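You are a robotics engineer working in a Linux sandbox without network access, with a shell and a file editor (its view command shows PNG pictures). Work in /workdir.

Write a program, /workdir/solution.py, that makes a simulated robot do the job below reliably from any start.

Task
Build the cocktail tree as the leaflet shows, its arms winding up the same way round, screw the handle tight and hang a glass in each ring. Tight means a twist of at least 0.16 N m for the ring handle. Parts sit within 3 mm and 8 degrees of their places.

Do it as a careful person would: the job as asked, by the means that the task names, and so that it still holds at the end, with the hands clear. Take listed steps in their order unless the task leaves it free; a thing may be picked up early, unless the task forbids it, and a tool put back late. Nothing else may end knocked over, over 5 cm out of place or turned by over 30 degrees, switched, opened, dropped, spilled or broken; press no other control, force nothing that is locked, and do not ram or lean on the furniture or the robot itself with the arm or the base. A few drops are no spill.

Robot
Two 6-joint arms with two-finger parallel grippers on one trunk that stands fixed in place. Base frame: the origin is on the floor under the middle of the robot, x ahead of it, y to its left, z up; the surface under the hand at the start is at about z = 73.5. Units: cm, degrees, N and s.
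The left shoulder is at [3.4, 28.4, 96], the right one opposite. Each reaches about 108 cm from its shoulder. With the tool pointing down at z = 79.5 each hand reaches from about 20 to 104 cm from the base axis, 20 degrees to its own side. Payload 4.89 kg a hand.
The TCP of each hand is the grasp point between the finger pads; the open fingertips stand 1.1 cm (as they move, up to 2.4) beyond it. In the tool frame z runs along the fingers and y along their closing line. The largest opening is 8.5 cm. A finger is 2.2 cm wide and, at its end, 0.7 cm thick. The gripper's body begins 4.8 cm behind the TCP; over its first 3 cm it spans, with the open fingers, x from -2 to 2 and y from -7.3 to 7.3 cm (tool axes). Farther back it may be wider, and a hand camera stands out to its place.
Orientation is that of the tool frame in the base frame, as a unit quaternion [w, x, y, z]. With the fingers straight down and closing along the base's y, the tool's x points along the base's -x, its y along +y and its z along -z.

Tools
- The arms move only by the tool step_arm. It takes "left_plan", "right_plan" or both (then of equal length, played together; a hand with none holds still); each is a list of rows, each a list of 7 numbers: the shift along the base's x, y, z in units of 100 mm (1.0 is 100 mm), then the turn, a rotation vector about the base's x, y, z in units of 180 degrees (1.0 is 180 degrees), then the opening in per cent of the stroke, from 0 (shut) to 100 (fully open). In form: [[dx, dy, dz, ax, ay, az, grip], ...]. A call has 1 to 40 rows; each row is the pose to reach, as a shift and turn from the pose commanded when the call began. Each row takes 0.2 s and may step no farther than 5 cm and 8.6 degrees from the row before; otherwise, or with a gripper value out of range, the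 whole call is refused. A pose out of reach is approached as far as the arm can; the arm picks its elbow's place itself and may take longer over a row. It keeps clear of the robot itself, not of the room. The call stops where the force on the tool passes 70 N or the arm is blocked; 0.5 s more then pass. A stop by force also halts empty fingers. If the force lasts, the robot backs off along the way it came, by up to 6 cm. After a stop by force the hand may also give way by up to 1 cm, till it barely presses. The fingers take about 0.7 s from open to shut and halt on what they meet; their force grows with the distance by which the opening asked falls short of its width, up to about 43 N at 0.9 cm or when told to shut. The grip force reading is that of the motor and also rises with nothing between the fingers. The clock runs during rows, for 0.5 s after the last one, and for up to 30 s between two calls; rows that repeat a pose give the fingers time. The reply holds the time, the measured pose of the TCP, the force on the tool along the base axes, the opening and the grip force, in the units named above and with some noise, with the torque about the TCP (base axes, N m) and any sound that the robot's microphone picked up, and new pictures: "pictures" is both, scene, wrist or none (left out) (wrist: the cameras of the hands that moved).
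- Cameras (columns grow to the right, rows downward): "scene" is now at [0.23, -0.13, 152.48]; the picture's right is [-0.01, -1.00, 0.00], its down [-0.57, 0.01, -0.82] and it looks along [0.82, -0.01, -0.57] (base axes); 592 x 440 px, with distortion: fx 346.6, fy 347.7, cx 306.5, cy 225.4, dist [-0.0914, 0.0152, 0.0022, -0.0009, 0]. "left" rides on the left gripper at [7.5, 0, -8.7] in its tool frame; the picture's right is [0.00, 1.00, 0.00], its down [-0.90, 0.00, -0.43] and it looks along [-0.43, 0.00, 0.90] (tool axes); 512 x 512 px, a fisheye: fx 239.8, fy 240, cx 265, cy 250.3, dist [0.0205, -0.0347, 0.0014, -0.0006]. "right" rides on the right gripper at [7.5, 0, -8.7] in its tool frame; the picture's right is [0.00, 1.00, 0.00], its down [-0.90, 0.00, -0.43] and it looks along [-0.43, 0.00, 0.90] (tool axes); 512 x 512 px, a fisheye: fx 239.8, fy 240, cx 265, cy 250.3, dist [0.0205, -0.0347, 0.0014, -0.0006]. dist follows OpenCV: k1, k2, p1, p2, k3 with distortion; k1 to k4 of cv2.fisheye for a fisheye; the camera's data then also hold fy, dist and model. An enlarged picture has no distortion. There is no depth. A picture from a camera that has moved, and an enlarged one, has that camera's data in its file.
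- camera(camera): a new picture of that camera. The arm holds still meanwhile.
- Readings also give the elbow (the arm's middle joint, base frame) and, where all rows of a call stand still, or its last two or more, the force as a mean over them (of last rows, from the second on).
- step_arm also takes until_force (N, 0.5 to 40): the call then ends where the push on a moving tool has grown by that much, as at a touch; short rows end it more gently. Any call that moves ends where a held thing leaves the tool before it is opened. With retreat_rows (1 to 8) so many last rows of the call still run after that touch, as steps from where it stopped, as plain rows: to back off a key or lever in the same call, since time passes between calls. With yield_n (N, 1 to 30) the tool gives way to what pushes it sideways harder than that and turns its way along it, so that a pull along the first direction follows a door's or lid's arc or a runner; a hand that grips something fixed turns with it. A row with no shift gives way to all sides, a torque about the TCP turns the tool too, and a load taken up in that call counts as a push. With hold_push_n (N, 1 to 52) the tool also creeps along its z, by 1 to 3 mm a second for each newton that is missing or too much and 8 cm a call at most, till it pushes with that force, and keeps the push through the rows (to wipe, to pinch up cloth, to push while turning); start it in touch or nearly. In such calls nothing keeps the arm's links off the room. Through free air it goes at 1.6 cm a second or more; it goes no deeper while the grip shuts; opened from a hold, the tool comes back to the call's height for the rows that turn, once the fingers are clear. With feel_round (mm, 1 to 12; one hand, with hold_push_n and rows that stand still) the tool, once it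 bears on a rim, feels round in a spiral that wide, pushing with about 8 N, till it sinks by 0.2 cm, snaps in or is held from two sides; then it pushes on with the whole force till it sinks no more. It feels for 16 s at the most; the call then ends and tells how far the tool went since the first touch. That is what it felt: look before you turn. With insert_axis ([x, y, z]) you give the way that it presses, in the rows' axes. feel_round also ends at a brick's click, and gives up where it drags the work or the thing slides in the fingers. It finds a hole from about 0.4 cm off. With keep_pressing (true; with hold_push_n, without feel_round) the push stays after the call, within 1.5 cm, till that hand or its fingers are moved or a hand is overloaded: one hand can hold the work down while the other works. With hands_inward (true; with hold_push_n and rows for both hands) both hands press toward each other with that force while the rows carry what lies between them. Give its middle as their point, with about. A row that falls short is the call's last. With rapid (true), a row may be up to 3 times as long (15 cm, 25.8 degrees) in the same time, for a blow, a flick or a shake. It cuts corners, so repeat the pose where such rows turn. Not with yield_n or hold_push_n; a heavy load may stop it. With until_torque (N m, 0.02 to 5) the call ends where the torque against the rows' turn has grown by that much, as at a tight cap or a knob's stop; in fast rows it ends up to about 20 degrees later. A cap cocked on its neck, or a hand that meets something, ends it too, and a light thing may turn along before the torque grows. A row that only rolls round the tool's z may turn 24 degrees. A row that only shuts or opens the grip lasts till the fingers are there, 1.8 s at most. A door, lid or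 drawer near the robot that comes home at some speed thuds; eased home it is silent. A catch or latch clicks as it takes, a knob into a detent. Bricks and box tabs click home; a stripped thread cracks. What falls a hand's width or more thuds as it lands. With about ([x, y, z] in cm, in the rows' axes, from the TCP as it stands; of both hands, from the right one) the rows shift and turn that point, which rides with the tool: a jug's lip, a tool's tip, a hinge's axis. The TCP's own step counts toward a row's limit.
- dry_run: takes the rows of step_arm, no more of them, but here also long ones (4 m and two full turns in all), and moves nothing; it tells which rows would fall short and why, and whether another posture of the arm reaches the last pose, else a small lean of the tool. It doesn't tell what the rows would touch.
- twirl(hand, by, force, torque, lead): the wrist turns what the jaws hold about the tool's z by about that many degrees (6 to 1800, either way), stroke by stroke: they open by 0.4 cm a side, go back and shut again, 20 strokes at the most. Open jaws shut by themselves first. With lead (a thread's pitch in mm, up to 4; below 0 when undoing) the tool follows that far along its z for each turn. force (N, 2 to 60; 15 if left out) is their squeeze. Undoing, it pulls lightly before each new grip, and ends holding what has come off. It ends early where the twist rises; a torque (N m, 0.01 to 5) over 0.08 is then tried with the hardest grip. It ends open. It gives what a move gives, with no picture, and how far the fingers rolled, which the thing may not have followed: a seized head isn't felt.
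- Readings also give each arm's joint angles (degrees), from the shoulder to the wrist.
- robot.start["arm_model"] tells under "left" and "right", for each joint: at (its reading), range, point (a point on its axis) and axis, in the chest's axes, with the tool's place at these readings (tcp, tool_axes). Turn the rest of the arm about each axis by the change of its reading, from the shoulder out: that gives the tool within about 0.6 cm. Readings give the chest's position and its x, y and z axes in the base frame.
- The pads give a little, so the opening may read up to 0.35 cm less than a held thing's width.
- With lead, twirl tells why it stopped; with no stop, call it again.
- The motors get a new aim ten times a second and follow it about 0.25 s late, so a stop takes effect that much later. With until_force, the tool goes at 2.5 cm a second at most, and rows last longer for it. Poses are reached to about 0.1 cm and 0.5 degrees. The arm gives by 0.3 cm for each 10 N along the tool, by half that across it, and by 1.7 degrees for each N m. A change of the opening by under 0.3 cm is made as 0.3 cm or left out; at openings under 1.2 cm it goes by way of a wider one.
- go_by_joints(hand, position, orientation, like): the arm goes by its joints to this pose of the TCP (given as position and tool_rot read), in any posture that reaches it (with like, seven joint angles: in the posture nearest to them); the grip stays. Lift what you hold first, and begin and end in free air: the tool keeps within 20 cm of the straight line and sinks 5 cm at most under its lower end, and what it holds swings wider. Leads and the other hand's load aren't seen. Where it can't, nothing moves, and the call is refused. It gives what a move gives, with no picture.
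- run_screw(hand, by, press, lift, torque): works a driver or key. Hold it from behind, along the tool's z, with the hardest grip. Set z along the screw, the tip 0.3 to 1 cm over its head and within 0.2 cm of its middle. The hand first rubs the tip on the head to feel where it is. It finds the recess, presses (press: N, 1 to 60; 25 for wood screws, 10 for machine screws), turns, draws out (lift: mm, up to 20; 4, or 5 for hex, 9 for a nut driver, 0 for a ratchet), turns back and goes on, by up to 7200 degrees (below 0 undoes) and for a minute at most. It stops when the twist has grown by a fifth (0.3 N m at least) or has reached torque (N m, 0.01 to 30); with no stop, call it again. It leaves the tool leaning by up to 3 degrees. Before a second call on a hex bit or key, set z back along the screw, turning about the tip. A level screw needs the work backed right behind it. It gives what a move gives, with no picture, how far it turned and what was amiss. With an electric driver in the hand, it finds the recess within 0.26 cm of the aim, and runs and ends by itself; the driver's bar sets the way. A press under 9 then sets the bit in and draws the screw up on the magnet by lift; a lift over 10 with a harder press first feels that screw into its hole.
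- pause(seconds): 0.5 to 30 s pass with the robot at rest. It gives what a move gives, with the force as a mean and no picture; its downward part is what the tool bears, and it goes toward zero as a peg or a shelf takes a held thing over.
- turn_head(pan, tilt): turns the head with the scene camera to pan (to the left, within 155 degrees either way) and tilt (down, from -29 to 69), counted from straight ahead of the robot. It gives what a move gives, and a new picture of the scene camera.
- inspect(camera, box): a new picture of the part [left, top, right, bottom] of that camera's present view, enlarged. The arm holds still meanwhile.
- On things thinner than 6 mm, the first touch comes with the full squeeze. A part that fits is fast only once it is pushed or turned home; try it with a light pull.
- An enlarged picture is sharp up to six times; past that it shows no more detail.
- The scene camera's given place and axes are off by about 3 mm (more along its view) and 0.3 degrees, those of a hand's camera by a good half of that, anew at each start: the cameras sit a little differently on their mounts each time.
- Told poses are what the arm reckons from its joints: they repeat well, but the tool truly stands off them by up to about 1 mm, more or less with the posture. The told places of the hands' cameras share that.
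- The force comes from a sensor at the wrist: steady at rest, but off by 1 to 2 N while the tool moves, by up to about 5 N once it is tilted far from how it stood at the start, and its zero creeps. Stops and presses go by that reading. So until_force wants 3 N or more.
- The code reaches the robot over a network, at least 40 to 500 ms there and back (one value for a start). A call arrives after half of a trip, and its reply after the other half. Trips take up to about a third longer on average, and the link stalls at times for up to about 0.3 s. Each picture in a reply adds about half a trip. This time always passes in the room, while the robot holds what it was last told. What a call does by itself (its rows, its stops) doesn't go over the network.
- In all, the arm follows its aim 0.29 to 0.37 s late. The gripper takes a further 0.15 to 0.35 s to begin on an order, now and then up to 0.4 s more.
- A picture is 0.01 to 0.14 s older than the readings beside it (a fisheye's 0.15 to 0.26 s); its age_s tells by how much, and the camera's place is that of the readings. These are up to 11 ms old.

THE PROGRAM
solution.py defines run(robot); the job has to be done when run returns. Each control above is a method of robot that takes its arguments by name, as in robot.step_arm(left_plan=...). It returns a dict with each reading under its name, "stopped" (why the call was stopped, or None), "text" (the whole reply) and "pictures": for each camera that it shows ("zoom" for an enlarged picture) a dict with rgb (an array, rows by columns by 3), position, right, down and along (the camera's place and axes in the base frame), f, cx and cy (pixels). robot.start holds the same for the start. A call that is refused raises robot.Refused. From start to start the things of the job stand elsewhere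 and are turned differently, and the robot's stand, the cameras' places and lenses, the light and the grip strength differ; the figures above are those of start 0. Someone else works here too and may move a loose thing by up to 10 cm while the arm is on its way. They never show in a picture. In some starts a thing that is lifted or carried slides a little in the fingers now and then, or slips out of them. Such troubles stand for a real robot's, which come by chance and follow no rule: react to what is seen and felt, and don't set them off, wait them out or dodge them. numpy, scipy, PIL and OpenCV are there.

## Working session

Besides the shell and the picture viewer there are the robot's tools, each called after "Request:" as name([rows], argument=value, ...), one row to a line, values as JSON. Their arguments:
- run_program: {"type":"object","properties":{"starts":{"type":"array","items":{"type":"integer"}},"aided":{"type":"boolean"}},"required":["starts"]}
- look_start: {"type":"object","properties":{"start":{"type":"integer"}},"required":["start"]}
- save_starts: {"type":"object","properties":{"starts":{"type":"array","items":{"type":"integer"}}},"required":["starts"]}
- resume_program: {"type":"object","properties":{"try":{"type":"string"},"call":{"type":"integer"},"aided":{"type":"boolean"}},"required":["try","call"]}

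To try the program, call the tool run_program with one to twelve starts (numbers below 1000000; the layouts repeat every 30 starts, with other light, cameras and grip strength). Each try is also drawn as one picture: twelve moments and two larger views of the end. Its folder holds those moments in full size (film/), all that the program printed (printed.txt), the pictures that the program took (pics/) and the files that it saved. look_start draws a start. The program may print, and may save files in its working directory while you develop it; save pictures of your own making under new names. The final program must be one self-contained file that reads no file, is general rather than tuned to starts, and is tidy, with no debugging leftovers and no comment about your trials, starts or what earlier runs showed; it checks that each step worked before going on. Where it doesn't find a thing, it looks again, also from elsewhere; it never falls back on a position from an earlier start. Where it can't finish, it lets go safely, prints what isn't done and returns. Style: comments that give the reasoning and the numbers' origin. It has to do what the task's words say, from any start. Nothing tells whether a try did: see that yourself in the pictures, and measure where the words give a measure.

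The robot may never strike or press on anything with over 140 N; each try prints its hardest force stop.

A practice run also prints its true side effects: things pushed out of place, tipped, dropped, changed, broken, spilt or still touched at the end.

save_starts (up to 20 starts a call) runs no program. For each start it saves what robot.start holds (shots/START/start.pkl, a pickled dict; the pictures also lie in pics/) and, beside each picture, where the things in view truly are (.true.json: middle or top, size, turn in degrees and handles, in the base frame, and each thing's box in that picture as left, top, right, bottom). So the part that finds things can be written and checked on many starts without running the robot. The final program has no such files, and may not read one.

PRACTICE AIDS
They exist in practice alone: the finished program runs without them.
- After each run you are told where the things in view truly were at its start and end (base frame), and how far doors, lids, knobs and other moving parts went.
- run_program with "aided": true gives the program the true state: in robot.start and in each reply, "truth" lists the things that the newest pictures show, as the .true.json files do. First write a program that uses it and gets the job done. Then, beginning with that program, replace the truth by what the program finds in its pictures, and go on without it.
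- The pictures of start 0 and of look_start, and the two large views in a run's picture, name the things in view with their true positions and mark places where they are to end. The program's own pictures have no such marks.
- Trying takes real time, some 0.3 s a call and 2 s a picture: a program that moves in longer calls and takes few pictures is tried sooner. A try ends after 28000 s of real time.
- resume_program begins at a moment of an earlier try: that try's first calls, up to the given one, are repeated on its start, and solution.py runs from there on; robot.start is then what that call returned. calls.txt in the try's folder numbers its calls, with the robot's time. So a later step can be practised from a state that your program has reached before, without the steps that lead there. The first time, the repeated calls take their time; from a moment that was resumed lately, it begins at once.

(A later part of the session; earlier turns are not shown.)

```bash
cd /workdir && cat src/2_vision.py
```

```text
# ---------------------------------------------------------------------------------------------
# Vision

DIRECTIONS = 12       # edge directions told apart when searching
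# An outline scores about 0.6 where it lies on its thing and 0.1 on bare mat. What is hidden or off
# the picture counts in between, so that it neither proves nor disproves anything.
UNSEEN = 0.3
# In wide pictures the clear glasses score 0.48 to 0.63 and the other parts more, but print and wood
# grain come to 0.5 as well.
FAINT_MATCH, FAIR_MATCH, SURE_MATCH = 0.45, 0.52, 0.6
# Close-ups tell them apart: two thirds of a part's fitted outline lie on edges, a third of a likeness's.
FAIR_FIT, SURE_FIT = 0.5, 0.6


class Picture:
    """An enlarged (so undistorted) picture and its edges. `others` are known to be in view."""

    def __init__(self, shot, mount_error=np.zeros(3), others=()):
        self.rgb, self.others = shot['rgb'], list(others)
        self.eye = np.asarray(shot['position']) + mount_error
        self.axes = np.array([shot['right'], shot['down'], shot['along']])
        self.focal, self.centre = shot['f'], np.array([shot['cx'], shot['cy']])
        self.limit = np.array(self.rgb.shape[1::-1]) - 1
        self.smooth = cv2.GaussianBlur(self.rgb.astype(np.float32), (0, 0), 1.0)
        # Logarithms make edges independent of exposure and colour cast; the 40 calms dark grain.
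        tone = np.log(self.smooth + 40)
        gx, gy = (cv2.Sobel(tone, cv2.CV_32F, *order) / 8 for order in ((1, 0), (0, 1)))
        self.tensor = (gx * gx - gy * gy).sum(2), 2 * (gx * gy).sum(2)
        # The calmest quarter of the picture shows the grain; an edge has to stand out from it.
        self.faint = max(0.010, 3.0 * np.percentile(np.hypot(*self.tensor), 25) ** 0.5)
        self.maps = {}

    def project(self, points):
        local = (points - self.eye) @ self.axes.T
        return local[..., :2] / np.maximum(local[..., 2:], 0.1) * self.focal + self.centre

    def scale(self, point):
        """Pixels per cm at a point."""
        return self.focal / ((point - self.eye) @ self.axes[2])

    def shows(self, pixels, border=0):
        return ((pixels >= border) & (pixels <= self.limit - border)).all(-1)

    def off_centre(self, point):
        return np.linalg.norm(self.project(point) - self.limit / 2)

    def normals(self, points, tangents):
        along = unit(self.project(points + 0.01 * tangents) - self.project(points))
        return np.stack([-along[:, 1], along[:, 0]], 1)

    def strength(self, angle, pixels=None):
        """Contrast across an edge whose normal has this angle, less the contrast along it."""
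        a, b = self.tensor if pixels is None else (
            map_coordinates(t, [pixels[..., 1], pixels[..., 0]], order=1) for t in self.tensor)
        return np.sqrt(np.maximum(a * np.cos(2 * angle) + b * np.sin(2 * angle), 0))

    def edge_maps(self, slack):
        """For each direction, how sure (0 to 1) an edge is within `slack` pixels."""
        if slack not in self.maps:
            disc = cv2.getStructuringElement(cv2.MORPH_ELLIPSE, (2 * slack + 1,) * 2)
            maps = []
            for k in range(DIRECTIONS):
                strength = self.strength(np.pi * k / DIRECTIONS).astype(np.float32)
                sure = strength ** 2 / (strength ** 2 + (1.5 * self.faint) ** 2)
                # Where edges crowd (print, wood grain), one more of them proves little.
                sure = np.maximum(sure - 0.6 * cv2.blur(sure, (8 * slack + 13,) * 2), 0)
                maps.append(cv2.GaussianBlur(cv2.dilate(sure, disc), (0, 0), 0.5 * slack))
            self.maps[slack] = np.array(maps)
        return self.maps[slack]

    def colour_mask(self, colour):
        """Pixels of a part's colour, judged against the grey mat."""
        if colour not in self.maps:
            tone = np.log(self.smooth + 5)
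            cast = np.abs(tone - tone[..., 1:2]).max(2)
            grey = (cast < 0.25) & (self.smooth[..., 1] > 60) & (self.smooth[..., 1] < 215)
            mat = np.median(tone[grey], 0) if grey.any() else np.median(tone)
            red, green, blue = np.moveaxis(tone - mat, 2, 0)
            self.maps.update(dark=green < -0.35,
                             white=(green > 0.15) & (blue - green > -0.2),
                             brass=(blue - green < -0.3) & (red - green < 0.6 * (green - blue)))
        return self.maps[colour]

    def sample(self, image, points, *layer):
        """The image's values at the points."""
        pixels = self.project(points)
        column, row = np.moveaxis(np.clip(np.rint(pixels), 0, self.limit).astype(int), -1, 0)
        return np.where(self.shows(pixels), image[(*layer, row, column)], UNSEEN)


def match(picture, thing, shifts, slack, count=120, others=None):
    """How well the thing's outline lies on edges (0 to 1) at each shift, within slack (cm)."""
    points, tangents = thing.outline(picture.eye, np.clip(thing.kind.size / 12, 0.15, 0.6))
    some = np.linspace(0, len(points) - 1, min(count, len(points))).astype(int)
    points, normals = points[some], picture.normals(points[some], tangents[some])
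    seen = in_sight(points, picture.eye, picture.others if others is None else others)
    direction = np.rint(np.arctan2(normals[:, 1], normals[:, 0]) / np.pi * DIRECTIONS).astype(int) % DIRECTIONS
    maps = picture.edge_maps(max(1, round(slack * picture.scale(thing.middle))))
    return np.concatenate([np.where(seen, picture.sample(maps, points + batch[:, None], direction), UNSEEN).mean(1)
                           for batch in np.array_split(shifts, 1 + len(shifts) // 4000)])


def grid(half_x, half_y, step):
    """Level shifts that fill a rectangle about the origin."""
    x, y = (step * np.arange(-int(half / step), int(half / step) + 1) for half in (half_x, half_y))
    return np.stack(np.meshgrid(x, y, [0.0]), -1).reshape(-1, 3)


def search(picture, thing, reach, step, turns=(0,), rises=(0,)):
    """The best match for a thing within `reach` of where it is thought to be."""
    shifts = np.vstack([grid(reach, reach, step) + UP * rise for rise in rises])
    best = Thing(thing.kind, thing.place, thing.rot, -1.0)
    for turn in turns:
        turned = Thing(thing.kind, thing.place, spin(turn) @ thing.rot)
        scores = match(picture, turned, shifts, 0.5 * step)
        if scores.max() > best.score:
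            best = Thing(thing.kind, thing.place + shifts[scores.argmax()], turned.rot, scores.max())
    return best


def edge_offsets(picture, points, normals, reach):
    """Pixels from each point to the best edge along its normal, and whether there is one."""
    steps = np.arange(-np.ceil(reach) - 1, np.ceil(reach) + 1.1, 0.5)
    probes = picture.project(points)[:, None] + steps[:, None] * normals[:, None]
    strength = picture.strength(np.arctan2(normals[:, 1:], normals[:, :1]), probes)
    before, here, after = strength[:, :-2], strength[:, 1:-1], strength[:, 2:]
    # Any clear ridge counts nearly as much as the strongest, so the nearest tends to win.
    merit = ((here >= before) & (here > after) & (here > picture.faint)) * (
        here / (here + 3 * picture.faint) * np.exp(-0.5 * (steps[1:-1] / reach) ** 2))
    index = np.arange(len(points)), merit.argmax(1)
    bend = np.minimum(before[index] - 2 * here[index] + after[index], -1e-9)
    between = np.clip(0.5 * (before[index] - after[index]) / bend, -0.5, 0.5)
    return steps[1:-1][index[1]] + 0.5 * between, merit[index] > 0


def refine(pictures, thing, slack, rise=0.0, tilt=0.0):
    """Pull the outline onto the edges, starting within `slack` of them.

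    rise (cm) and tilt (degrees) tell how far the thing may differ in height and from its present
    axis. The result's score is the share of the outline that lies on an edge.
    """
    start, kind = thing, thing.kind
    # Expected spread of shift and turn; the edges' own is taken as 0.1 cm, as their errors go together.
    spread = np.maximum([1, 1, rise, *np.radians([tilt, tilt, 10 if kind.period else 0])], 1e-5)
    for reach in slack * np.array([1, 1, 0.7, 0.5, 0.35, 0.25, 0.15, 0.15]):
        rows, offsets, weights, close = [], [], [], []
        for picture in pictures:
            scale = picture.scale(thing.middle)
            points, tangents = thing.outline(picture.eye, max(0.06, 6 / scale), picture.others)
            shown = picture.shows(picture.project(points), 4)
            points, normals = points[shown], picture.normals(points[shown], tangents[shown])
            pixels = max(reach * scale, 2.5)
            offset, found = edge_offsets(picture, points, normals, pixels)
            moved = picture.project(points[:, None] + 0.01 * np.eye(3)) - picture.project(points)[:, None]
            slope = (moved * normals[:, None]).sum(2) / (0.01 * scale)
            rows.append(np.hstack([slope, np.cross(points - thing.middle, slope)]))
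            offsets.append(offset / scale)
            weights.append(found / (1 + (2 * offset / pixels) ** 2) ** 2)
            close.append(found & (np.abs(offset) < max(1.5, 0.02 * scale)))
        rows, offsets, weights, close = map(np.concatenate, (rows, offsets, weights, close))
        if len(rows) < 20:
            return Thing(kind, start.place, start.rot, 0.0)
        gone = np.r_[thing.middle - start.middle, Rotation.from_matrix(thing.rot @ start.rot.T).as_rotvec()]
        weighted = rows.T * weights / 0.1 ** 2
        step = np.linalg.solve(weighted @ rows + np.diag(spread ** -2), weighted @ offsets - gone / spread ** 2)
        rot = Rotation.from_rotvec(step[3:]).as_matrix() @ thing.rot
        thing = Thing(kind, thing.middle + step[:3] - rot @ kind.middle, rot, close.mean())
    return thing


def locate(picture, thing, reach, turn=0.0, rise=0.0, tilt=0.0):
    """Search a close picture for the thing, within reach and rise (cm) and turn (degrees)."""
    step = max(0.05, reach / 12)
    turn_step = np.degrees(1.5 * step / thing.kind.size) if thing.kind.period else 0.0
    turns = np.linspace(-turn, turn, 1 + 2 * int(np.ceil(turn / turn_step))) if turn_step else (0,)
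    found = search(picture, thing, reach, step, turns, 0.3 * np.arange(-int(rise / 0.3), int(rise / 0.3) + 1))
    if step > 0.1:
        found = search(picture, found, step, step / 3, {-0.4 * turn_step, 0, 0.4 * turn_step})
    return refine([picture], found, 0.12, rise, tilt)


def crowded(thing, others):
    """Whether the thing would stand where another one is."""
    return any(level_distance(thing.place, other.place) < 0.8 * (thing.kind.radius + other.kind.radius)
               for other in others)


def find_upset(picture, thing, height):
    """Search a close picture for a thing that may rest near its place, at this height, in any way."""
    standing, place, tries = thing.kind.standing, [*thing.middle[:2], height], []
    for tilt, roll in itertools.product(range(12, 109, 12), range(0, standing.period or 1, 30)):
        kind = Fallen(standing, tilt, roll)
        turns = np.linspace(0, 360, 1 + int(24 * np.sin(np.radians(tilt))), endpoint=False)
        tries.append(search(picture, Thing(kind, place), 2.5 + level_distance(kind.middle, 0), 0.4, turns))
    fits = [refine([picture], refine([picture], seen, 0.3, 0.3, 8), 0.12, 0.3, 8)
            for seen in sorted(tries, key=lambda seen: -seen.score)[:8]]
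    seen = max(fits, key=lambda seen: seen.score)
    part = seen.kind.inside.carried(seen.place, seen.rot)
    upright = locate(picture, Thing(standing, place), 2.5, standing.period / 2)
    if part.tilt < 5 or upright.score > seen.score:
        return upright
    roll, tilt, direction = Rotation.from_matrix(part.rot).as_euler('zyz', degrees=True)
    kind = Fallen(standing, tilt, roll)
    return Thing(kind, part.place - spin(direction) @ kind.inside.place, spin(direction), seen.score)


def coloured(picture, thing, shifts):
    """The share of the thing's face that has its colour, at each shift."""
    faces = thing.world(thing.kind.face) + shifts[:, None]
    return picture.sample(picture.colour_mask(thing.kind.colour), faces).mean(1)


def settle(picture, thing, reach):
    """Fit a thing that is within `reach` and a few degrees in a wide picture, and score it."""
    kind, here = thing.kind, np.zeros((1, 3))
    thing = search(picture, thing, reach, 0.15, np.arange(-6, 7, 2) if kind.period else (0,))
    thing = refine([picture], thing, 0.2)
    thing.score = match(picture, thing, here, 0.08, 200)[0]
    if kind.colour:
        thing.score *= min(1.0, coloured(picture, thing, here)[0] / 0.7)
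    return thing


def candidates(picture, kind, area, height, most):
    """The likeliest things of a kind in an area of the table."""
    turns = np.arange(0, kind.period or 1, 8.0)
    # What stands is first sought by its round hub alone; what lies has to be tried at every turn.
    shape, probes, step = (kind, turns, 0.5) if isinstance(kind, Fallen) else (
        Kind('hub', kind.solids[:1]) if kind.period else kind, [0], 0.25)
    places = np.r_[area.mean(0), height] + grid(*(area[1] - area[0]) / 2, step)
    places = places[picture.shows(picture.project(places + kind.middle[2] * UP))]
    if kind.colour:
        # Colour rules out nearly all places before the outline is tried.
        shares = [coloured(picture, Thing(kind, np.zeros(3), spin(turn)), places) for turn in probes]
        places = places[np.max(shares, 0) > 0.55]
    if not len(places):
        return []
    middle, found = places.mean(0), []
    scores = np.max([match(picture, Thing(shape, middle, spin(turn)), places - middle, 0.5 * step, 60, others=())
                     for turn in probes], 0)
    while len(found) < most and len(places) and scores.max() > UNSEEN:
        thing = Thing(kind, places[scores.argmax()])
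        rest = level_distance(places, thing.place) > 1.6 * kind.radius
        places, scores = places[rest], scores[rest]
        centre = thing.place[None] + kind.middle[2] * UP
        if not crowded(thing, picture.others) and in_sight(centre, picture.eye, picture.others)[0]:
            found.append(settle(picture, search(picture, thing, 0.5, 0.25, turns), 0.3))
    return found


def take_stock(pictures, wanted, area, height, accept):
    """The best matches for the wanted kinds and counts, upright or fallen, that `accept` agrees to."""
    found = []
    for kind in SOUGHT:
        best, tried = [], []
        count = wanted[kind.standing] - sum(thing.kind.standing is kind.standing for thing in found)
        offered = [thing for picture in pictures if count
                   for thing in candidates(picture, kind, area, height, count + 2)]
        for thing in sorted(offered, key=lambda thing: -thing.score):
            if len(best) == count or len(tried) == count + 8 or thing.score < FAINT_MATCH:
                break
            again = any(level_distance(thing.place, other.place) < 1 for other in tried)
            if not again and not crowded(thing, best + pictures[0].others):
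                tried.append(thing)
                if accept(thing):
                    best.append(thing)
        for picture in pictures:
            picture.others += best
        found += best
    return found
```

```bash
cd /workdir && cat src/3_motion.py
```

```text
# ---------------------------------------------------------------------------------------------
# Motion. A pose is [x, y, z, yaw, lean, bank]. The fingers close square to the yaw. At lean 0 they
# point down; a positive lean swings their tips towards the yaw and puts the hand's camera
# underneath, a negative one swings them away and puts the camera on top. A bank tilts their
# closing line, which is level for all but lying things.

RISE = np.array([0.0, 0.0, 1.0, 0.0, 0.0, 0.0])
POSE_WEIGHTS = np.array([1, 1, 1, 0.3, 0.3, 0.3])    # a degree swings the wrist by about 0.3 cm

# The arms' measures, as robot.start['arm_model'] gives them.
SHOULDER = np.array([6.0, 42.0, 0.0])     # where the first two joints' axes meet, from the chest
UPPER_ARM, FOREARM, WRIST_OFFSET, WRIST_LINK, TOOL_LENGTH = 42.5, 39.2, 13.4, 10.0, 24.2
ROLL_LIMIT = 171.0    # the last joint stops at 175
LINK_RADIUS = 5.0     # generous for the forearm and the wrist's housings
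STROKE = 8.5
PAD_HALF_WIDTH = 1.1

FAST, STEADY, SLOW = 4.5, 2.5, 0.8        # cm a row
# Allowed for clutter round the kit. Behind it stands the leaflet, 23 high; beside it a tray, 10 high.
CLUTTER_BEHIND, CLUTTER_BESIDE = 25.0, 13.0


def attitude(pose):
    """Rotation matrices of poses; their columns are the tool's axes."""
    yaw, lean, bank = pose[..., 3], np.radians(pose[..., 4:5]), np.radians(pose[..., 5:])
    across = heading(yaw + 90) * np.cos(bank) + UP * np.sin(bank)
    along = heading(yaw) * np.sin(lean) - np.cross(heading(yaw), across) * np.cos(lean)
    return np.stack([np.cross(across, along), across, along], -1)


def finger_reach(width):
    """How far the fingertips stand beyond the TCP: they swing on links 5.7 long."""
    return np.sqrt(5.7 ** 2 - (width / 2 - 0.55) ** 2) - 3.27


def hand_boxes(width):
    """Low and high corners of boxes, in the tool's frame, that cover the hand's +y half."""
    half, tip = width / 2, finger_reach(width)
    boxes = np.array([[-1.1, half, tip - 3.8, 1.1, half + 0.9, tip],                  # pad
                      [-1.4, half, tip - 5.8, 1.4, half + 3.3, tip - 3.7],            # finger's root
                      [-2.0, half, -4.8, 2.0, half + 1.6, max(tip - 4.0, -4.8)],      # its inner link
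                      [-2.0, 0.0, -9.8, 2.0, min(half + 4.6, 7.3), -4.8],             # knuckles
                      [-3.8, 0.0, -15.0, 3.8, 3.8, -8.0],                             # body
                      [-5.5, 0.0, -11.7, 10.0, 1.7, -8.0]])                           # camera's bracket
    return boxes[:, :3], boxes[:, 3:]


def grip_poses(thing, yaws, lean):
    """Poses that take a thing from these yaws.

    A leaning pad dips with one corner; that corner goes beside the thing's axis, so the pads
    bear on it along an upright line even where it is only 1 cm high.
    """
    yaws, kind, slant = np.asarray(yaws, float), thing.kind, np.radians(lean)
    tip, corner = finger_reach(kind.width), PAD_HALF_WIDTH * np.clip(lean / 35, -1, 1)
    ahead = tip * np.sin(slant) - corner * np.cos(slant)
    dip = tip * np.cos(slant) + PAD_HALF_WIDTH * abs(np.sin(slant))
    places = thing.world(UP * (kind.height - kind.bite + dip)) - ahead * heading(yaws)
    banks = np.degrees(np.arcsin(heading(yaws - 90) @ thing.rot[:, 2]))
    return np.concatenate([places, np.stack([yaws, np.full_like(yaws, lean), banks], -1)], -1)


def fill_in(corners, pace):
    """Poses along straight legs, at most `pace` cm and 7 degrees apart (a row allows 8.6)."""
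    legs = []
    for a, b in itertools.pairwise(corners):
        count = max(np.linalg.norm((b - a)[:3]) / pace, np.linalg.norm((b - a)[3:]) / 7, 1)
        legs.append(np.linspace(a, b, 1 + int(np.ceil(count)))[1:])
    return legs


class Room:
    """What a hand keeps clear of: known things, the table, and unknown clutter round the kit."""

    def __init__(self, things, mat, free_area):
        self.points = np.vstack([thing.skin for thing in things] + [np.zeros(3)])
        self.nearest, self.mat, (self.low, self.high) = cKDTree(self.points), mat, free_area

    def over_clutter(self, points):
        x, y, z = np.moveaxis(points, -1, 0)
        behind = np.maximum(self.high[0] - x, z - self.mat - CLUTTER_BEHIND)
        beside = np.maximum(np.minimum(self.high[1] - y, y - self.low[1]), z - self.mat - CLUTTER_BESIDE)
        return np.minimum(behind, beside)

    def clearance(self, points):
        return np.minimum.reduce([self.nearest.query(points, distance_upper_bound=10)[0],
                                  points[..., 2] - self.mat, self.over_clutter(points)])


def enlarge(robot, name, lens, local, radius):
    """Enlarged picture of a ball about a point, which is given in the camera's frame."""
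    size = np.array(lens['rgb'].shape[1::-1])
    off_axis = np.hypot(*local[:2]) + 1e-9
    angle = np.arctan2(off_axis, local[2])
    if lens.get('model') == 'fisheye':
        spread, stretch = angle, 1.0
    else:
        spread, stretch = np.tan(angle), 1 / np.cos(angle)
    spread *= 1 + lens['dist'][0] * spread ** 2 + lens['dist'][1] * spread ** 4
    # Past six times an enlargement shows no more detail.
    share = np.clip(2 * lens['f'] * stretch * radius / np.linalg.norm(local) / size[0], 1 / 6, 0.9)
    half = share * size / 2
    middle = np.clip([lens['cx'], lens['cy']] + lens['f'] * spread * local[:2] / off_axis, half, size - half)
    box = [int(v) for v in (*(middle - half), *(middle + half))]
    return robot.inspect(camera=name, box=box)['pictures']['zoom']


class Hand:
    """One arm with its gripper and camera. `load` is what it holds, in the tool's frame."""

    def __init__(self, robot, side):
        self.robot, self.side, self.reply = robot, side, robot.start
        self.outward = 1 if side == 'left' else -1
        self.shoulder = robot.start['chest position'] + SHOULDER * [1, self.outward, 1]
        # In front of the shoulder and to the side: out of the head camera's view of the table.
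        self.rest = np.r_[self.shoulder + [42, 14 * self.outward, 8], 0, 0, 0]
        self.load, self.source, self.opening = None, None, STROKE
        self.take_measured_pose()
        self.lens = robot.start['pictures'][side]
        self.camera_place = (self.lens['position'] - self.place) @ self.rot
        self.camera_axes = np.array([self.lens[axis] for axis in ('right', 'down', 'along')]) @ self.rot
        self.mount_error = np.zeros(3)

    def reading(self, name):
        return np.asarray(self.reply[f'{self.side}_{name}'])

    @property
    def place(self):
        return self.reading('position')

    @property
    def rot(self):
        return Rotation.from_quat(np.roll(self.reading('tool_rot'), -1)).as_matrix()

    @property
    def held(self):
        """The load, where it is in the room."""
        return self.load.carried(self.place, self.rot)

    @property
    def width(self):
        return self.load.kind.width if self.load else self.opening

    @property
    def grips(self):
        """Whether the fingers are held apart by the load; they may read 0.35 under its width."""
        return self.load.kind.least_width - 0.45 < self.reading('width') < self.load.kind.width + 0.25

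    def take_measured_pose(self):
        rot = self.rot
        self.aim = self.place, rot
        yaw = bearing(rot[:, 1]) - 90
        lean, bank = np.degrees(np.arcsin([rot[:, 2] @ heading(yaw), rot[2, 1]]))
        # A bank under 3 degrees is only the arm giving way, and is not to be kept up.
        self.pose = self.unwound(np.r_[self.place, yaw, lean, bank * (abs(bank) > 3)])

    def posture(self, poses):
        """For poses: the arm's spare reach, the last joint's roll, the bearing of the arm's plane,
        and points along its forearm and wrist."""
        _, across, along = np.moveaxis(attitude(poses), -1, 0)
        wrist = poses[..., :3] - TOOL_LENGTH * along
        x, y, _ = np.moveaxis(wrist - self.shoulder, -1, 0)
        aside = np.arcsin(np.minimum(WRIST_OFFSET / np.hypot(x, y), 1))
        plane = np.degrees(np.arctan2(y, x) + self.outward * aside)
        forward, normal = heading(plane), heading(plane + 90)
        link = unit(np.cross(along, normal))
        roll = np.degrees(np.arctan2(-(across * link).sum(-1), (across * np.cross(link, along)).sum(-1)))
        joint = wrist - WRIST_LINK * link
        end = joint + self.outward * WRIST_OFFSET * normal
        span = np.linalg.norm(end - self.shoulder, axis=-1)
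        bend = np.arccos(np.clip((UPPER_ARM ** 2 + span ** 2 - FOREARM ** 2) / (2 * UPPER_ARM * span), -1, 1))
        slope = (np.arcsin((end - self.shoulder)[..., 2] / span) + bend)[..., None]
        elbow = self.shoulder + UPPER_ARM * (forward * np.cos(slope) + UP * np.sin(slope))
        links = [(end, elbow, np.linspace(0, 0.6, 7)), (end, joint, np.linspace(-0.15, 1, 5)),
                 (joint, wrist, np.linspace(-0.3, 1, 5)), (wrist, poses[..., :3], np.linspace(-0.12, 0.3, 4))]
        points = np.stack([a + (b - a) * share for a, b, shares in links for share in shares], -2)
        return UPPER_ARM + FOREARM - span, roll, plane, points

    def unwound(self, pose):
        """The pose with its yaw counted as the last joint counts it, which cannot turn past its stop."""
        _, roll, plane, _ = self.posture(pose)
        return np.r_[pose[:3], plane + roll + wrap(pose[3] - plane - roll), pose[4:]]

    def clearance(self, poses, room, width, load=None):
        """Least gap to the room at each pose, up to 4 cm; negative where the arm cannot get there."""
        spare, roll, _, links = self.posture(poses)
        gaps = np.full(len(poses), -9.0)
        good = (spare > 0.3) & (np.abs(roll) < ROLL_LIMIT)
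        if not good.any():
            return gaps
        places, rots = poses[good, :3], attitude(poses[good])
        low, high = hand_boxes(width)

        def in_room(points):
            return places[:, None] + points @ rots.transpose(0, 2, 1)

        corners = np.array([[(x, y, z) for x in (a[0], b[0]) for y in (-b[1], b[1]) for z in (a[2], b[2])]
                            for a, b in zip(low, high)])
        gap = np.minimum.reduce([room.clearance(links[good]).min(1) - LINK_RADIUS,
                                 room.over_clutter(in_room(np.vstack(corners))).min(1),
                                 in_room(np.vstack(corners[3:]))[..., 2].min(1) - room.mat])
        if load is not None:
            gap = np.minimum(gap, room.clearance(in_room(load.skin[::2])).min(1))
        # The boxes lie within 12 cm of a point 7 cm behind the TCP.
        pairs = cKDTree(places - 7 * rots[..., 2]).sparse_distance_matrix(room.nearest, 16, output_type='ndarray')
        local = np.einsum('ni,nij->nj', room.points[pairs['j']] - places[pairs['i']], rots[pairs['i']])
        local[:, 1] = np.abs(local[:, 1])
        outside = np.maximum(np.maximum(low - local[:, None], local[:, None] - high), 0)
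        np.minimum.at(gap, pairs['i'], np.linalg.norm(outside, axis=2).min(1))
        gaps[good] = np.minimum(gap, 4.0)
        return gaps

    def route(self, goal, room):
        """Corners of a clear way: ways grow from both ends until two meet, then corners are cut."""
        ends = np.array([self.unwound(self.pose), self.unwound(goal)])
        snug = np.maximum(self.clearance(ends, room, self.width, self.load), 0)

        def advance(a, b):
            """The farthest pose on the straight leg from a to b to which all is clear, and if that is b."""
            leg = np.vstack([a, *fill_in([a, b], 2.0)])
            # The way may be as tight as its ends where it leaves them, but widens to 2.5 cm. It
            # also climbs, to pass over whatever someone may have moved since the last look.
            away = np.linalg.norm(leg[1:, None, :3] - ends[:, :3], axis=2)
            wanted = np.clip((snug - 0.3 + 0.12 * away).min(1), 0.0, 2.5)
            floor = np.minimum((ends[:, 2] + 0.8 * (away - leeway)).min(1), room.mat + 20)
            # A jump of the roll means that the wrist would flip on the way.
            clear = ((self.clearance(leg[1:], room, self.width, self.load) >= wanted) & (leg[1:, 2] > floor)
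                     & (np.abs(np.diff(self.posture(leg)[1])) < 30))
            return leg[np.append(~clear, True).argmax()], clear.all()

        def grow(ways, target):
            tips = np.array([way[-1] for way in ways])
            way = ways[np.linalg.norm((tips - target) * POSE_WEIGHTS, axis=1).argmin()]
            tip, arrived = advance(way[-1], target)
            ways.append(way + [tip])
            return arrived

        def straighten(way):
            poses, corners = np.vstack([way[0], *fill_in(way, 5.0)]), [0]
            while corners[-1] < len(poses) - 1:
                here = corners[-1]
                in_line = (k for k in range(len(poses) - 1, here, -1) if advance(poses[here], poses[k])[1])
                corners.append(next(in_line, here + 1))
            return list(poses[corners])

        dice, trees = np.random.default_rng(0), ([[ends[0]]], [[ends[1]]])
        for count in range(1500):
            leeway = 4 + count / 50    # where it cannot climb at once, it may begin to later
            between = ends[0] + (ends[1] - ends[0]) * np.clip(dice.uniform(-0.5, 1.5), 0, 1)
            aside = dice.uniform([-45, -35, -5, -60, -25, 0], [10, 35, 35, 60, 25, 0]) * dice.random() ** 0.5
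            target = between + aside
            target[4] = np.clip(target[4], -55, 50)    # flatter than this, the wrist's joints may line up
            grow(trees[count % 2], target)
            if grow(trees[1 - count % 2], trees[count % 2][-1][-1]):
                return straighten(straighten(trees[1][-1] + trees[0][-1][::-1])[::-1])[1:]
        raise Setback(f'the {self.side} hand finds no clear way')

    def send(self, shifts, turns, **options):
        rows = np.c_[shifts, turns, np.full(len(shifts), 100 * self.opening / STROKE)]
        self.reply = self.robot.step_arm(**{f'{self.side}_plan': rows.tolist()}, **options)

    def play(self, poses, **options):
        """Run through close-set poses. Returns why the robot stopped early, if it did."""
        while len(poses):
            place, rot = self.aim
            turns = Rotation.from_matrix(attitude(poses[:40]) @ rot.T).as_rotvec() / np.pi
            # A rotation vector is unambiguous only below half a turn.
            count = np.append(np.linalg.norm(turns, axis=1) > 0.9, True).argmax()
            self.send((poses[:count, :3] - place) / 10, turns[:count], **options)
            if self.reply['stopped']:
                self.take_measured_pose()
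                return self.reply['stopped']
            # Rows count from the commanded pose, which is never told. Reckon it from the rows, and
            # blend in the measured pose: fully where they differ by more than the arm's 0.1 cm.
            self.pose, poses = poses[count - 1], poses[count:]
            place, rot = self.pose[:3], attitude(self.pose)
            shift, turn = self.place - place, Rotation.from_matrix(self.rot @ rot.T).as_rotvec()
            trust = 1.0 if np.linalg.norm(shift) > 0.12 or np.linalg.norm(turn) > 0.012 else 0.3
            self.aim = place + trust * shift, Rotation.from_rotvec(trust * turn).as_matrix() @ rot
        return None

    def move(self, *corners, pace=STEADY, **options):
        """Go straight from corner to corner, halting at each, as the arm follows 0.35 s late."""
        legs = fill_in([self.pose, *map(self.unwound, corners)], pace)
        halts = [np.vstack([leg, leg[-1], leg[-1]]) for leg in legs[:-1]]
        return self.play(np.vstack(halts + legs[-1:]), **options)

    def go(self, *corners, pace=STEADY):
        """A move that nothing should stop."""
        stopped = corners and self.move(*corners, pace=pace)
        if stopped:
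            raise Setback(f'the {self.side} hand was stopped: {stopped}')

    def travel(self, goal, room):
        """Go round whatever is in the way, and halt long enough for a sharp picture."""
        self.go(*self.route(goal, room), goal, pace=FAST if self.load is None else STEADY)

    def roll(self, angle, step, **options):
        """Turn the upright tool on the spot, by at most 40 rows of `step` degrees."""
        turns = np.linspace(0, UP * angle / 180, 1 + int(np.ceil(abs(angle) / step)))[1:]
        self.send(np.zeros_like(turns), turns, **options)
        self.take_measured_pose()
        return self.reply['stopped']

    def set_opening(self, width):
        self.opening = float(np.clip(width, 0, STROKE))
        self.play(np.array([self.pose, self.pose]))

    def pose_for(self, goal, yaw=None):
        """The pose that stands the load upright at the goal's place, and at its yaw if none is given."""
        axis = self.load.rot[:, 2]
        pose = np.array([0, 0, 0, 0, np.degrees(np.arctan2(-axis[0], -axis[2])), 0])
        pose[3] = goal.yaw - bearing(attitude(pose) @ self.load.rot[:, 0]) if yaw is None else yaw
        pose[:3] = goal.place - attitude(pose) @ self.load.place
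        return pose

    def hides(self, points, eye):
        """Which points the hand's own camera cannot see for the fingers."""
        low, high = (corners[:-1] for corners in hand_boxes(self.reading('width') + 0.2))
        start, ends = (eye - self.place) @ self.rot, (points - self.place) @ self.rot
        ends[:, 1] = np.abs(ends[:, 1])
        # Where, from the eye (0) to the point (1), a sight line crosses each pair of a box's faces.
        crossings = (np.array([low, high])[:, None] - start) / (ends - start + 1e-9)[:, None]
        return (crossings.min(0).max(2) < np.minimum(crossings.max(0).min(2), 1)).any(1)

    def look(self, point, radius, others=()):
        local = self.camera_axes @ ((point - self.place) @ self.rot - self.camera_place)
        shot = enlarge(self.robot, self.side, self.lens, local, radius)
        return Picture(shot, self.rot @ self.mount_error, others)

    def measure(self, thing, reach, turn=6.0, rise=0.0, tilt=0.0, others=()):
        """The thing as a close-up shows it, and that picture."""
        detail = Thing(thing.kind.detail, thing.place, thing.rot)
        picture = self.look(detail.middle, detail.kind.size + reach, [self, *others])
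        seen = locate(picture, detail, reach, turn, rise, tilt)
        return Thing(thing.kind, seen.place, seen.rot, seen.score), picture
```

```bash
cd /workdir && sed -n 1,380p src/4_job.py
```

```text
# ---------------------------------------------------------------------------------------------
# The job

TABLE = 73.5          # as told; the mat's top is then measured
WORKSPACE = np.array([[54.0, -62.0], [104.0, 62.0]])    # the part of the table that the hands reach
STACK_TOP = BASE_HEIGHT + sum(kind.height for kind in STACK)

# At this lean the camera looks straight down between the fingers, and the whole hand stays at
# least 0.5 cm behind the post, so it can lead a part all the way down.
STACK_LEAN = -52.0
# Steeper leans need less room round the part, but allow only so much of the post to stand over it.
STACK_LEANS = (STACK_LEAN, STUD_TOP), (-42.0, 10.0), (-34.0, 10.0), (-20.0, 5.0)
TABLE_LEANS = 0.0, -20.0, -34.0, STACK_LEAN
# With the camera underneath, it sees a glass's foot past the bowl.
GLASS_LEANS = 0.0, 15.0, 30.0, 45.0
YAWS = np.arange(0.0, 360, 6)

JAW_GAP = 2.2         # the jaws open this much wider than the thing they go round
RING_CLEARED = 6.8    # open so wide, the fingers turn freely round the handle's ring of 4.9
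HOVER = 2.5           # the fingertips wait this far over a thing while the camera checks on it
LEAST_GAP = 0.5       # between a hand at work and anything else
TOUCH = 4.0           # N; the reading is off by up to 2 while the tool moves
# The tightest fits forgive 0.15 cm, about the cameras' error. After two misses, aim that far aside.
NUDGES = 0.15 * np.array([[0, 0, 0], [0, 0, 0], [1, 0, 0], [-1, 0, 0], [0, 1, 0], [0, -1, 0]])
# N m. The job asks for 0.16; the rest is room for the reading's noise and the thread's friction.
SEATING_TWIST, FINAL_TWIST = 0.2, 0.27
ATTEMPTS = 8          # at each step

Carry = namedtuple('Carry', 'merit gap hand thing guise goal lean take_yaw give_yaw')


def stack_places():
    """The parts on the post from the bottom up, in the base's frame, the first arm along its x."""
    parts, height = [], BASE_HEIGHT
    for kind in STACK:
        arms_below = sum(part.kind is ARM for part in parts)
        parts.append(Thing(kind, UP * height, spin(72 * arms_below)))
        height += kind.height
    return parts


def beside_post(poses):
    """From poses over the post, those in which the camera sees past the load down onto the post."""
    # At a lean of -38 the camera is plumb over the load; the post has to be on the camera's side.
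    shift = 2.9 * heading(poses[..., 3]) * np.sign(poses[..., 4:5] + 38)
    return poses + np.concatenate([shift, 0 * shift], -1)


def work_gaps(hand, thing, lean, room, lift, on_post=False):
    """For each of YAWS, a hand's least gap between gripping a thing and `lift` over that, and its roll."""
    rises = np.linspace(0, lift, 2 + int(lift / 4))[:, None, None] * RISE
    poses = grip_poses(thing, thing.yaw + YAWS, lean) + rises
    if on_post:
        poses = np.vstack([poses, beside_post(poses[-1:])])
    gaps = hand.clearance(np.vstack(poses), room, thing.kind.width + JAW_GAP).reshape(len(poses), -1)
    # Leave room to correct the yaw and the place by a little.
    spare, rolls, _, _ = hand.posture(poses)
    return np.min([gaps, 2 * spare - 1, (ROLL_LIMIT - 4 - np.abs(rolls)) / 3], axis=(0, 1)), rolls[0]


def within(area, thing):
    plan = thing.skin[:, :2]
    return bool(((plan > area[0]) & (plan < area[1])).all())


def tiles(area, z, spacing):
    """The middles of equal tiles, at most `spacing` (x, y) large, that cover an area."""
    counts = np.ceil((area[1] - area[0]) / spacing).astype(int)
    x, y = (np.linspace(low, high, 2 * count + 1)[1::2] for low, high, count in zip(*area, counts))
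    return np.stack(np.meshgrid(x, y, [z]), -1).reshape(-1, 3)


class Job:
    def __init__(self, robot):
        self.robot = robot
        self.hands = Hand(robot, 'left'), Hand(robot, 'right')
        self.screwing_hand = None
        self.mat, self.head_error, self.head_lens = TABLE + 0.5, np.zeros(3), None
        self.kit_area = None               # the part of the table where the kit was laid out
        self.area = None                   # the same, widened round what has strayed: free of clutter
        self.base, self.built = None, []   # built parts are given in the base's frame
        self.loose, self.pegs = [], []

    # -- What is where ------------------------------------------------------------------------

    @property
    def tree(self):
        return [self.base] + [self.on_tree(part) for part in self.built] if self.base else []

    @property
    def on_mat(self):
        """The mat reaches at least 2 cm beyond the kit, so to 2 cm inside its area."""
        return self.kit_area + [[2], [-2]]

    def on_tree(self, part):
        return part.carried(self.base.place, self.base.rot)

    def room(self, *without, tree=True):
        things = [thing for thing in self.loose + self.pegs if thing not in without]
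        return Room(things + (self.tree if tree else []), self.mat, self.area)

    def head_look(self, point, radius, others=()):
        lens = self.head_lens
        local = np.array([lens['right'], lens['down'], lens['along']]) @ (point - lens['position'])
        return Picture(enlarge(self.robot, 'scene', lens, local, radius), self.head_error, others)

    def overlook(self, hand):
        """Bring a hand high over its half of the kit, leaning so that the fingers are out of the view."""
        middle = np.r_[self.kit_area.mean(0), self.mat]
        hand.travel(np.r_[middle + [-10, 22 * hand.outward, 38], 0, 15, 0], self.room())

    def hand_looks(self):
        """Pictures of the whole workspace, each from the hand that is over that side of it."""
        pictures = []
        for hand in self.hands:
            self.overlook(hand)
            pictures += [hand.look(tile, 19) for tile in tiles(WORKSPACE, self.mat + 3, 27)
                         if (hand.place - tile)[1] * hand.outward < 35]
        return pictures

    def close_up(self, hand, thing, others=()):
        """A loose thing as a hand's camera measures it."""
        # What has strayed may rest on the mat's edge, or 0.9 cm lower on the table, where the head
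        # camera takes it to be 1.2 cm farther off.
        fallen, strayed = isinstance(thing.kind, Fallen), not within(self.on_mat + [[-1], [1]], thing)
        return hand.measure(thing, 1.2 + 0.8 * strayed, rise=max(0.9 * strayed, 0.6 * fallen),
                            tilt=4.0 * (strayed or fallen), others=others)[0]

    def believable(self, thing):
        """Whether a match is the real thing. In doubt a hand checks, from high over any clutter."""
        if self.kit_area is None:
            return thing.score > FAIR_MATCH and not isinstance(thing.kind, Fallen)
        if thing.score > SURE_MATCH and within(self.on_mat, thing):
            return True
        hand = self.hands[int(thing.place[1] < self.kit_area[:, 1].mean())]
        self.overlook(hand)
        return self.close_up(hand, thing, self.tree + self.loose).score > SURE_FIT

    def missing(self):
        return Counter(KIT + [BASE]) - Counter(thing.kind.standing for thing in self.tree + self.loose)

    def note(self, things):
        """Take note of those things that are still missing."""
        for thing in things:
            if not self.missing()[thing.kind.standing] or crowded(thing, self.loose):
                continue
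            if thing.kind is BASE:
                self.base = thing
            else:
                self.loose.append(thing)
            # Things stand free, so the room between them and 4 cm round them holds nothing else.
            # Beside a fallen thing the knuckles need 7; they come from above, past low clutter.
            margin = np.array([4, 7 if isinstance(thing.kind, Fallen) else 4])
            points = np.vstack([thing.skin[:, :2] - margin, thing.skin[:, :2] + margin,
                                *([] if self.area is None else self.area)])
            self.area = np.array([points.min(0), points.max(0)])

    def survey(self):
        """Find the base, if it is not yet known, and all that is not yet on the tree."""
        def seek(pictures, area):
            for picture in pictures:
                picture.others = self.tree + self.loose
            self.note(take_stock(pictures, self.missing(), area, self.mat, self.believable))

        def seen_again(thing):
            # The head camera is off by up to 0.8 cm at the mat's ends.
            return settle(min(pictures, key=lambda picture: picture.off_centre(thing.middle)), thing, 0.9)

        self.clear_hands()
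        # Nothing is moved by more than 10 cm, of which the area's margin already covers 4.
        area = WORKSPACE if self.area is None else np.clip(self.area + [[-6], [6]], *WORKSPACE)
        # A picture is 48 cm wide; they overlap by an arm's length, so each thing is whole in one.
        pictures = [self.head_look(tile, 24, self.tree) for tile in tiles(area, self.mat + 3, [50, 35])]
        last_seen = [(thing, seen_again(thing)) for thing in self.loose]
        self.loose, self.area = [], self.kit_area
        self.note(seen for _, seen in last_seen if seen.score > FAINT_MATCH)
        seek(pictures, area)
        if self.area is None:
            raise Setback('nothing of the kit is to be seen')
        if self.kit_area is None:
            self.kit_area = self.area
        # What the tree hides is taken to be where it was.
        self.note(thing for thing, seen in last_seen if seen.score > 0.9 * UNSEEN)
        if self.missing():
            seek(self.hand_looks(), WORKSPACE)
        if self.missing():
            print('not seen:', ', '.join(kind.name for kind in self.missing().elements()))
        self.clear_hands()

    def get_bearings(self):
        for hand in self.hands:
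            hand.go(hand.pose + RISE * max(0, self.mat + 32 - hand.pose[2]), hand.rest, pace=FAST)
        # From the head, the middle of the hands' reach on the table lies 42 degrees down.
        self.head_lens = self.robot.turn_head(pan=0, tilt=42)['pictures']['scene']
        self.survey()
        if not self.base:
            raise Setback('the base is not to be seen')
        self.kit_area = self.area
        self.pegs = [Thing(PEG, thing.place) for thing in self.loose if thing.kind is HANDLE]

    def calibrate(self, hand):
        """Measure one flat part from all round: the differences tell how the camera is mounted."""
        flat = [thing for thing in self.loose if thing.kind in (ARM, SPACER, COLLAR)]
        room = self.room()

        def views(thing):
            plane = bearing(thing.place - hand.shoulder)
            poses = np.array([[0, 0, 0, plane + yaw, lean, 0] for yaw, lean in
                              ((0, 10), (0, 35), (90, 0), (-90, 0), (140, STACK_LEAN), (-140, STACK_LEAN))], float)
            # From 18 cm, about as far as the camera is from things at work.
            poses[:, :3] = thing.middle - attitude(poses) @ (hand.camera_place + 18 * hand.camera_axes[2])
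            return poses[hand.clearance(poses, room, hand.opening) > 2]

        thing = max(flat, key=lambda thing: len(views(thing)) - 0.05 * level_distance(thing.place, hand.shoulder))
        rows, places, seen = [], [], thing
        for pose in sorted(map(hand.unwound, views(thing)), key=lambda pose: abs(pose[3] - 1)):
            hand.travel(pose, room)
            seen, picture = hand.measure(seen, 1.0 if rows else 2.5, rise=0.6 if rows else 1.0)
            if seen.score < FAIR_FIT:
                raise Setback(f'the {thing.kind.name} is not where it was')
            # Distance comes from apparent size alone, so it counts less than direction.
            sight = unit(seen.middle - picture.eye)
            weight = np.eye(3) - 0.6 * np.outer(sight, sight)
            rows.append(weight @ np.c_[np.eye(3), -hand.rot])
            places.append(weight @ seen.middle)
        solution = np.linalg.lstsq(np.vstack(rows), np.concatenate(places))[0]
        misfit = np.abs(np.vstack(rows) @ solution - np.concatenate(places)).max()
        if len(rows) < 3 or misfit > 0.25:
            raise Setback(f'the {hand.side} camera\'s views disagree')
        hand.mount_error = hand.mount_error + solution[3:]
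        # The same part tells the mat's height and by how much the head camera is off.
        shift = solution[:3] - thing.middle
        self.mat, self.head_error = self.mat + shift[2], self.head_error + shift
        for other in (self.base, *self.loose, *self.pegs):
            other.place += shift
        self.rest(hand)

    def find_tree(self, reach):
        """Fit the whole tree to a head picture, when it may have been shifted or turned."""
        parts = [part for part in self.built if part.kind in STACK]
        solids = BASE.solids + [Fitted(solid, part) for part in parts for solid in part.kind.solids]
        kind = Kind('tree', solids, period=360 * any(part.kind is ARM for part in parts))
        tree = Thing(kind, self.base.place, self.base.rot)
        picture = self.head_look(tree.middle, kind.size + reach, self.loose)
        tree = search(picture, tree, reach, 0.5, np.arange(-36, 37, 4) if kind.period else (0,))
        tree = refine([picture], tree, 0.4)
        if tree.score < 0.3:
            raise Setback('the tree is not to be seen')
        # Within the head camera's error, the last close look is the better measure.
        moved, turned = level_distance(tree.place, self.base.place) > 0.6, abs(wrap(tree.yaw - self.base.yaw)) > 2
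        self.base = Thing(BASE, (tree if moved else self.base).place, (tree if turned else self.base).rot)

    def find_post(self, hand, reach=0.7, turn=8.0):
        """Measure the post's end with a hand's camera, and so the base's place and turn."""
        end, top = POST_END, self.built[-1] if self.built else None
        if top and top.place[2] + top.kind.height > POST_TOP:
            # The top part covers the post's taper, and shows its place just as well.
            end = Kind('post', [STUD, Fitted(top.kind.solids[0], top)], period=72 * (top.kind is ARM))
        seen, _ = hand.measure(Thing(end, self.base.place, self.base.rot), reach, turn,
                               others=[hand.held] if hand.load else [])
        if seen.score < 0.35:
            raise Setback('the post is not where it was')
        self.base = Thing(BASE, seen.place, seen.rot)

    def check_load(self, hand):
        """Measure where the load sits in the fingers now."""
        expected = hand.held
        seen, picture = hand.measure(expected, 1.1, rise=0.6, tilt=3)
        if seen.score < 0.3:
            raise Setback(f'the {seen.kind.name} is not where it should be in the fingers')
        # It was upright when taken, and a tilt under 1.5 degrees is within the picture's error.
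        if seen.rot[:, 2] @ expected.rot[:, 2] > np.cos(np.radians(1.5)):
            rot = spin(seen.yaw - expected.yaw) @ expected.rot
            steady = Thing(seen.kind.detail, seen.middle - rot @ seen.kind.middle, rot)
            steady = refine([picture], steady, 0.1, rise=0.3)
            seen = Thing(seen.kind, steady.place, steady.rot)
        if seen.kind is GLASS:
            # The foot is what has to pass the ring, and it hangs 10 cm from the fingers.
            seen.place = refine([picture], Thing(FOOT, seen.place, seen.rot), 0.1).place
        hand.load = seen.seen_from(hand.place, hand.rot)

    # -- Taking and giving --------------------------------------------------------------------

    def rest(self, hand):
        hand.travel(hand.rest, self.room())

    def holds(self, thing, leans, hands=None):
        """The hands, leans and guises in which a thing can be taken, each with its gaps and rolls."""
        kind = thing.kind
        room = self.room(thing, tree=kind is not BASE)
        for hand, lean, guise in itertools.product(hands or self.hands, leans, kind.guises):
            gaps, rolls = work_gaps(hand, guise.carried(thing.place, thing.rot), lean, room, kind.bite + HOVER)
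            if kind is HANDLE or isinstance(kind, Fallen):
                gaps[YAWS % 180 != 0] = -9    # with its ring or its length between the fingers
            if kind is BASE:
                gaps[YAWS % 36 != 18] = -9    # with one pad on a side of the post
            if gaps.max() >= LEAST_GAP:
                yield hand, lean, guise, gaps, rolls

    def plan(self, things, goal, lift, leans, hands=None, on_post=False):
        """A roomy way to take one of the things and lower it by `lift` onto the goal, if there is one.

        The leans are trusted to keep a hand clear of the tree while it works on the post. To right
        a fallen thing, the hand swings from its lean to the opposite one.
        """
        def carries(thing):
            righting, room = thing.kind is not goal.kind, self.room(thing, tree=not on_post)
            for hand, lean, guise, take, take_roll in self.holds(thing, leans, hands):
                give, give_roll = work_gaps(hand, goal, -lean if righting else lean, room, lift, on_post)
                both = np.minimum(np.minimum(take[:, None], give), 3.0)
                if righting:
                    both[YAWS != 180 * (lean > 0)] = -9    # from the side of its top
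                if thing.kind is BASE or goal.kind.period == 360:
                    both[YAWS[:, None] != YAWS] = -9       # these must arrive at the goal's yaw
                # Of equally roomy ways, the plainest: little slant, little turning, the nearer hand.
                merit = (both - 9 * (both < LEAST_GAP) - 0.01 * abs(lean) - 0.08 * guise.tilt
                         - 0.002 * np.abs(take_roll[:, None] - give_roll)
                         - 0.01 * level_distance(thing.place, hand.shoulder))
                i, j = np.unravel_index(merit.argmax(), merit.shape)
                if both[i, j] >= LEAST_GAP:
                    yield Carry(merit[i, j], both[i, j], hand, thing, guise, goal, lean,
                                thing.yaw + guise.yaw + YAWS[i], goal.yaw + YAWS[j])

        best = [max(carries(thing), key=lambda carry: carry.merit, default=None) for thing in things]
        # Given room enough, the farthest thing goes first: the growing tree will be in its way.
        return max(filter(None, best), default=None,
                   key=lambda carry: min(carry.gap, 1.4) + 0.005 * level_distance(carry.thing.place, 0))

    def confirm(self, hand, thing):
        """The thing under the hand, measured closely. If it is not as thought, note what is there."""
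        kind, seen = thing.kind, self.close_up(hand, thing)
        agrees = seen.score > FAIR_FIT
        if agrees and kind is ARM:
            # Its hole looks the same after a fifth of a turn; a wider picture shows which way it points.
            pointing = search(hand.look(seen.place, ARM_LENGTH + 3, [hand]), seen, 0.1, 0.2, np.arange(0, 360, 72))
            agrees, seen = abs(wrap(pointing.yaw - seen.yaw)) < 1, Thing(ARM, seen.place, pointing.rot, seen.score)
        if agrees:
            return seen
        if kind.standing.hold:
            seen = find_upset(hand.look(thing.middle, kind.size + 3, [hand]), thing, self.mat)
        self.loose.remove(thing)
        if seen.score > FAIR_FIT:
            self.loose.append(seen)
        raise Setback(f'the {kind.name} is not as it was')

    def take(self, carry):
        """Take a loose thing and lift it clear."""
        hand, thing, kind = carry.hand, carry.thing, carry.thing.kind
        hover = (kind.bite + HOVER) * RISE
        hand.opening = kind.width + JAW_GAP
        pose = grip_poses(carry.guise.carried(thing.place, thing.rot), carry.take_yaw, carry.lean)
        hand.travel(pose + hover, self.room())
        seen = self.confirm(hand, thing)
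        same = carry.guise.carried(seen.place, seen.rot)
        pose = grip_poses(same, carry.take_yaw + wrap(seen.yaw - thing.yaw), carry.lean)
        self.grip(hand, same, pose)
        self.loose.remove(thing)
        hand.source = seen, pose[3]
        hand.go(pose + hover, pace=SLOW)
        if not hand.grips:
            raise Setback(f'the {kind.name} did not come along')

    def grip(self, hand, thing, pose):
        kind = thing.kind
        if hand.move(pose + (kind.bite + 0.5) * RISE, pose, pace=SLOW, until_force=TOUCH):
            # A touch at the very end is the mat; any higher, a finger has met something.
            short = hand.place[2] - pose[2]
            hand.go(hand.pose + RISE * (0.25 if short < 0.25 else kind.bite + HOVER))
            if short >= 0.25:
                raise Setback(f'a finger met something beside the {kind.name}')
        # Glass gets about 30 N rather than the full 43.
        hand.set_opening(kind.width - 0.9 if kind.standing is GLASS else 0)
        hand.load = thing.seen_from(hand.place, hand.rot)
        hand.load.place[1] = 0    # the jaws centre it
        if not hand.grips:
            self.release(hand)
            raise Setback(f'the fingers missed the {kind.name}')

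    def release(self, hand):
        """Open and draw back along the fingers, till their tips are clear."""
```

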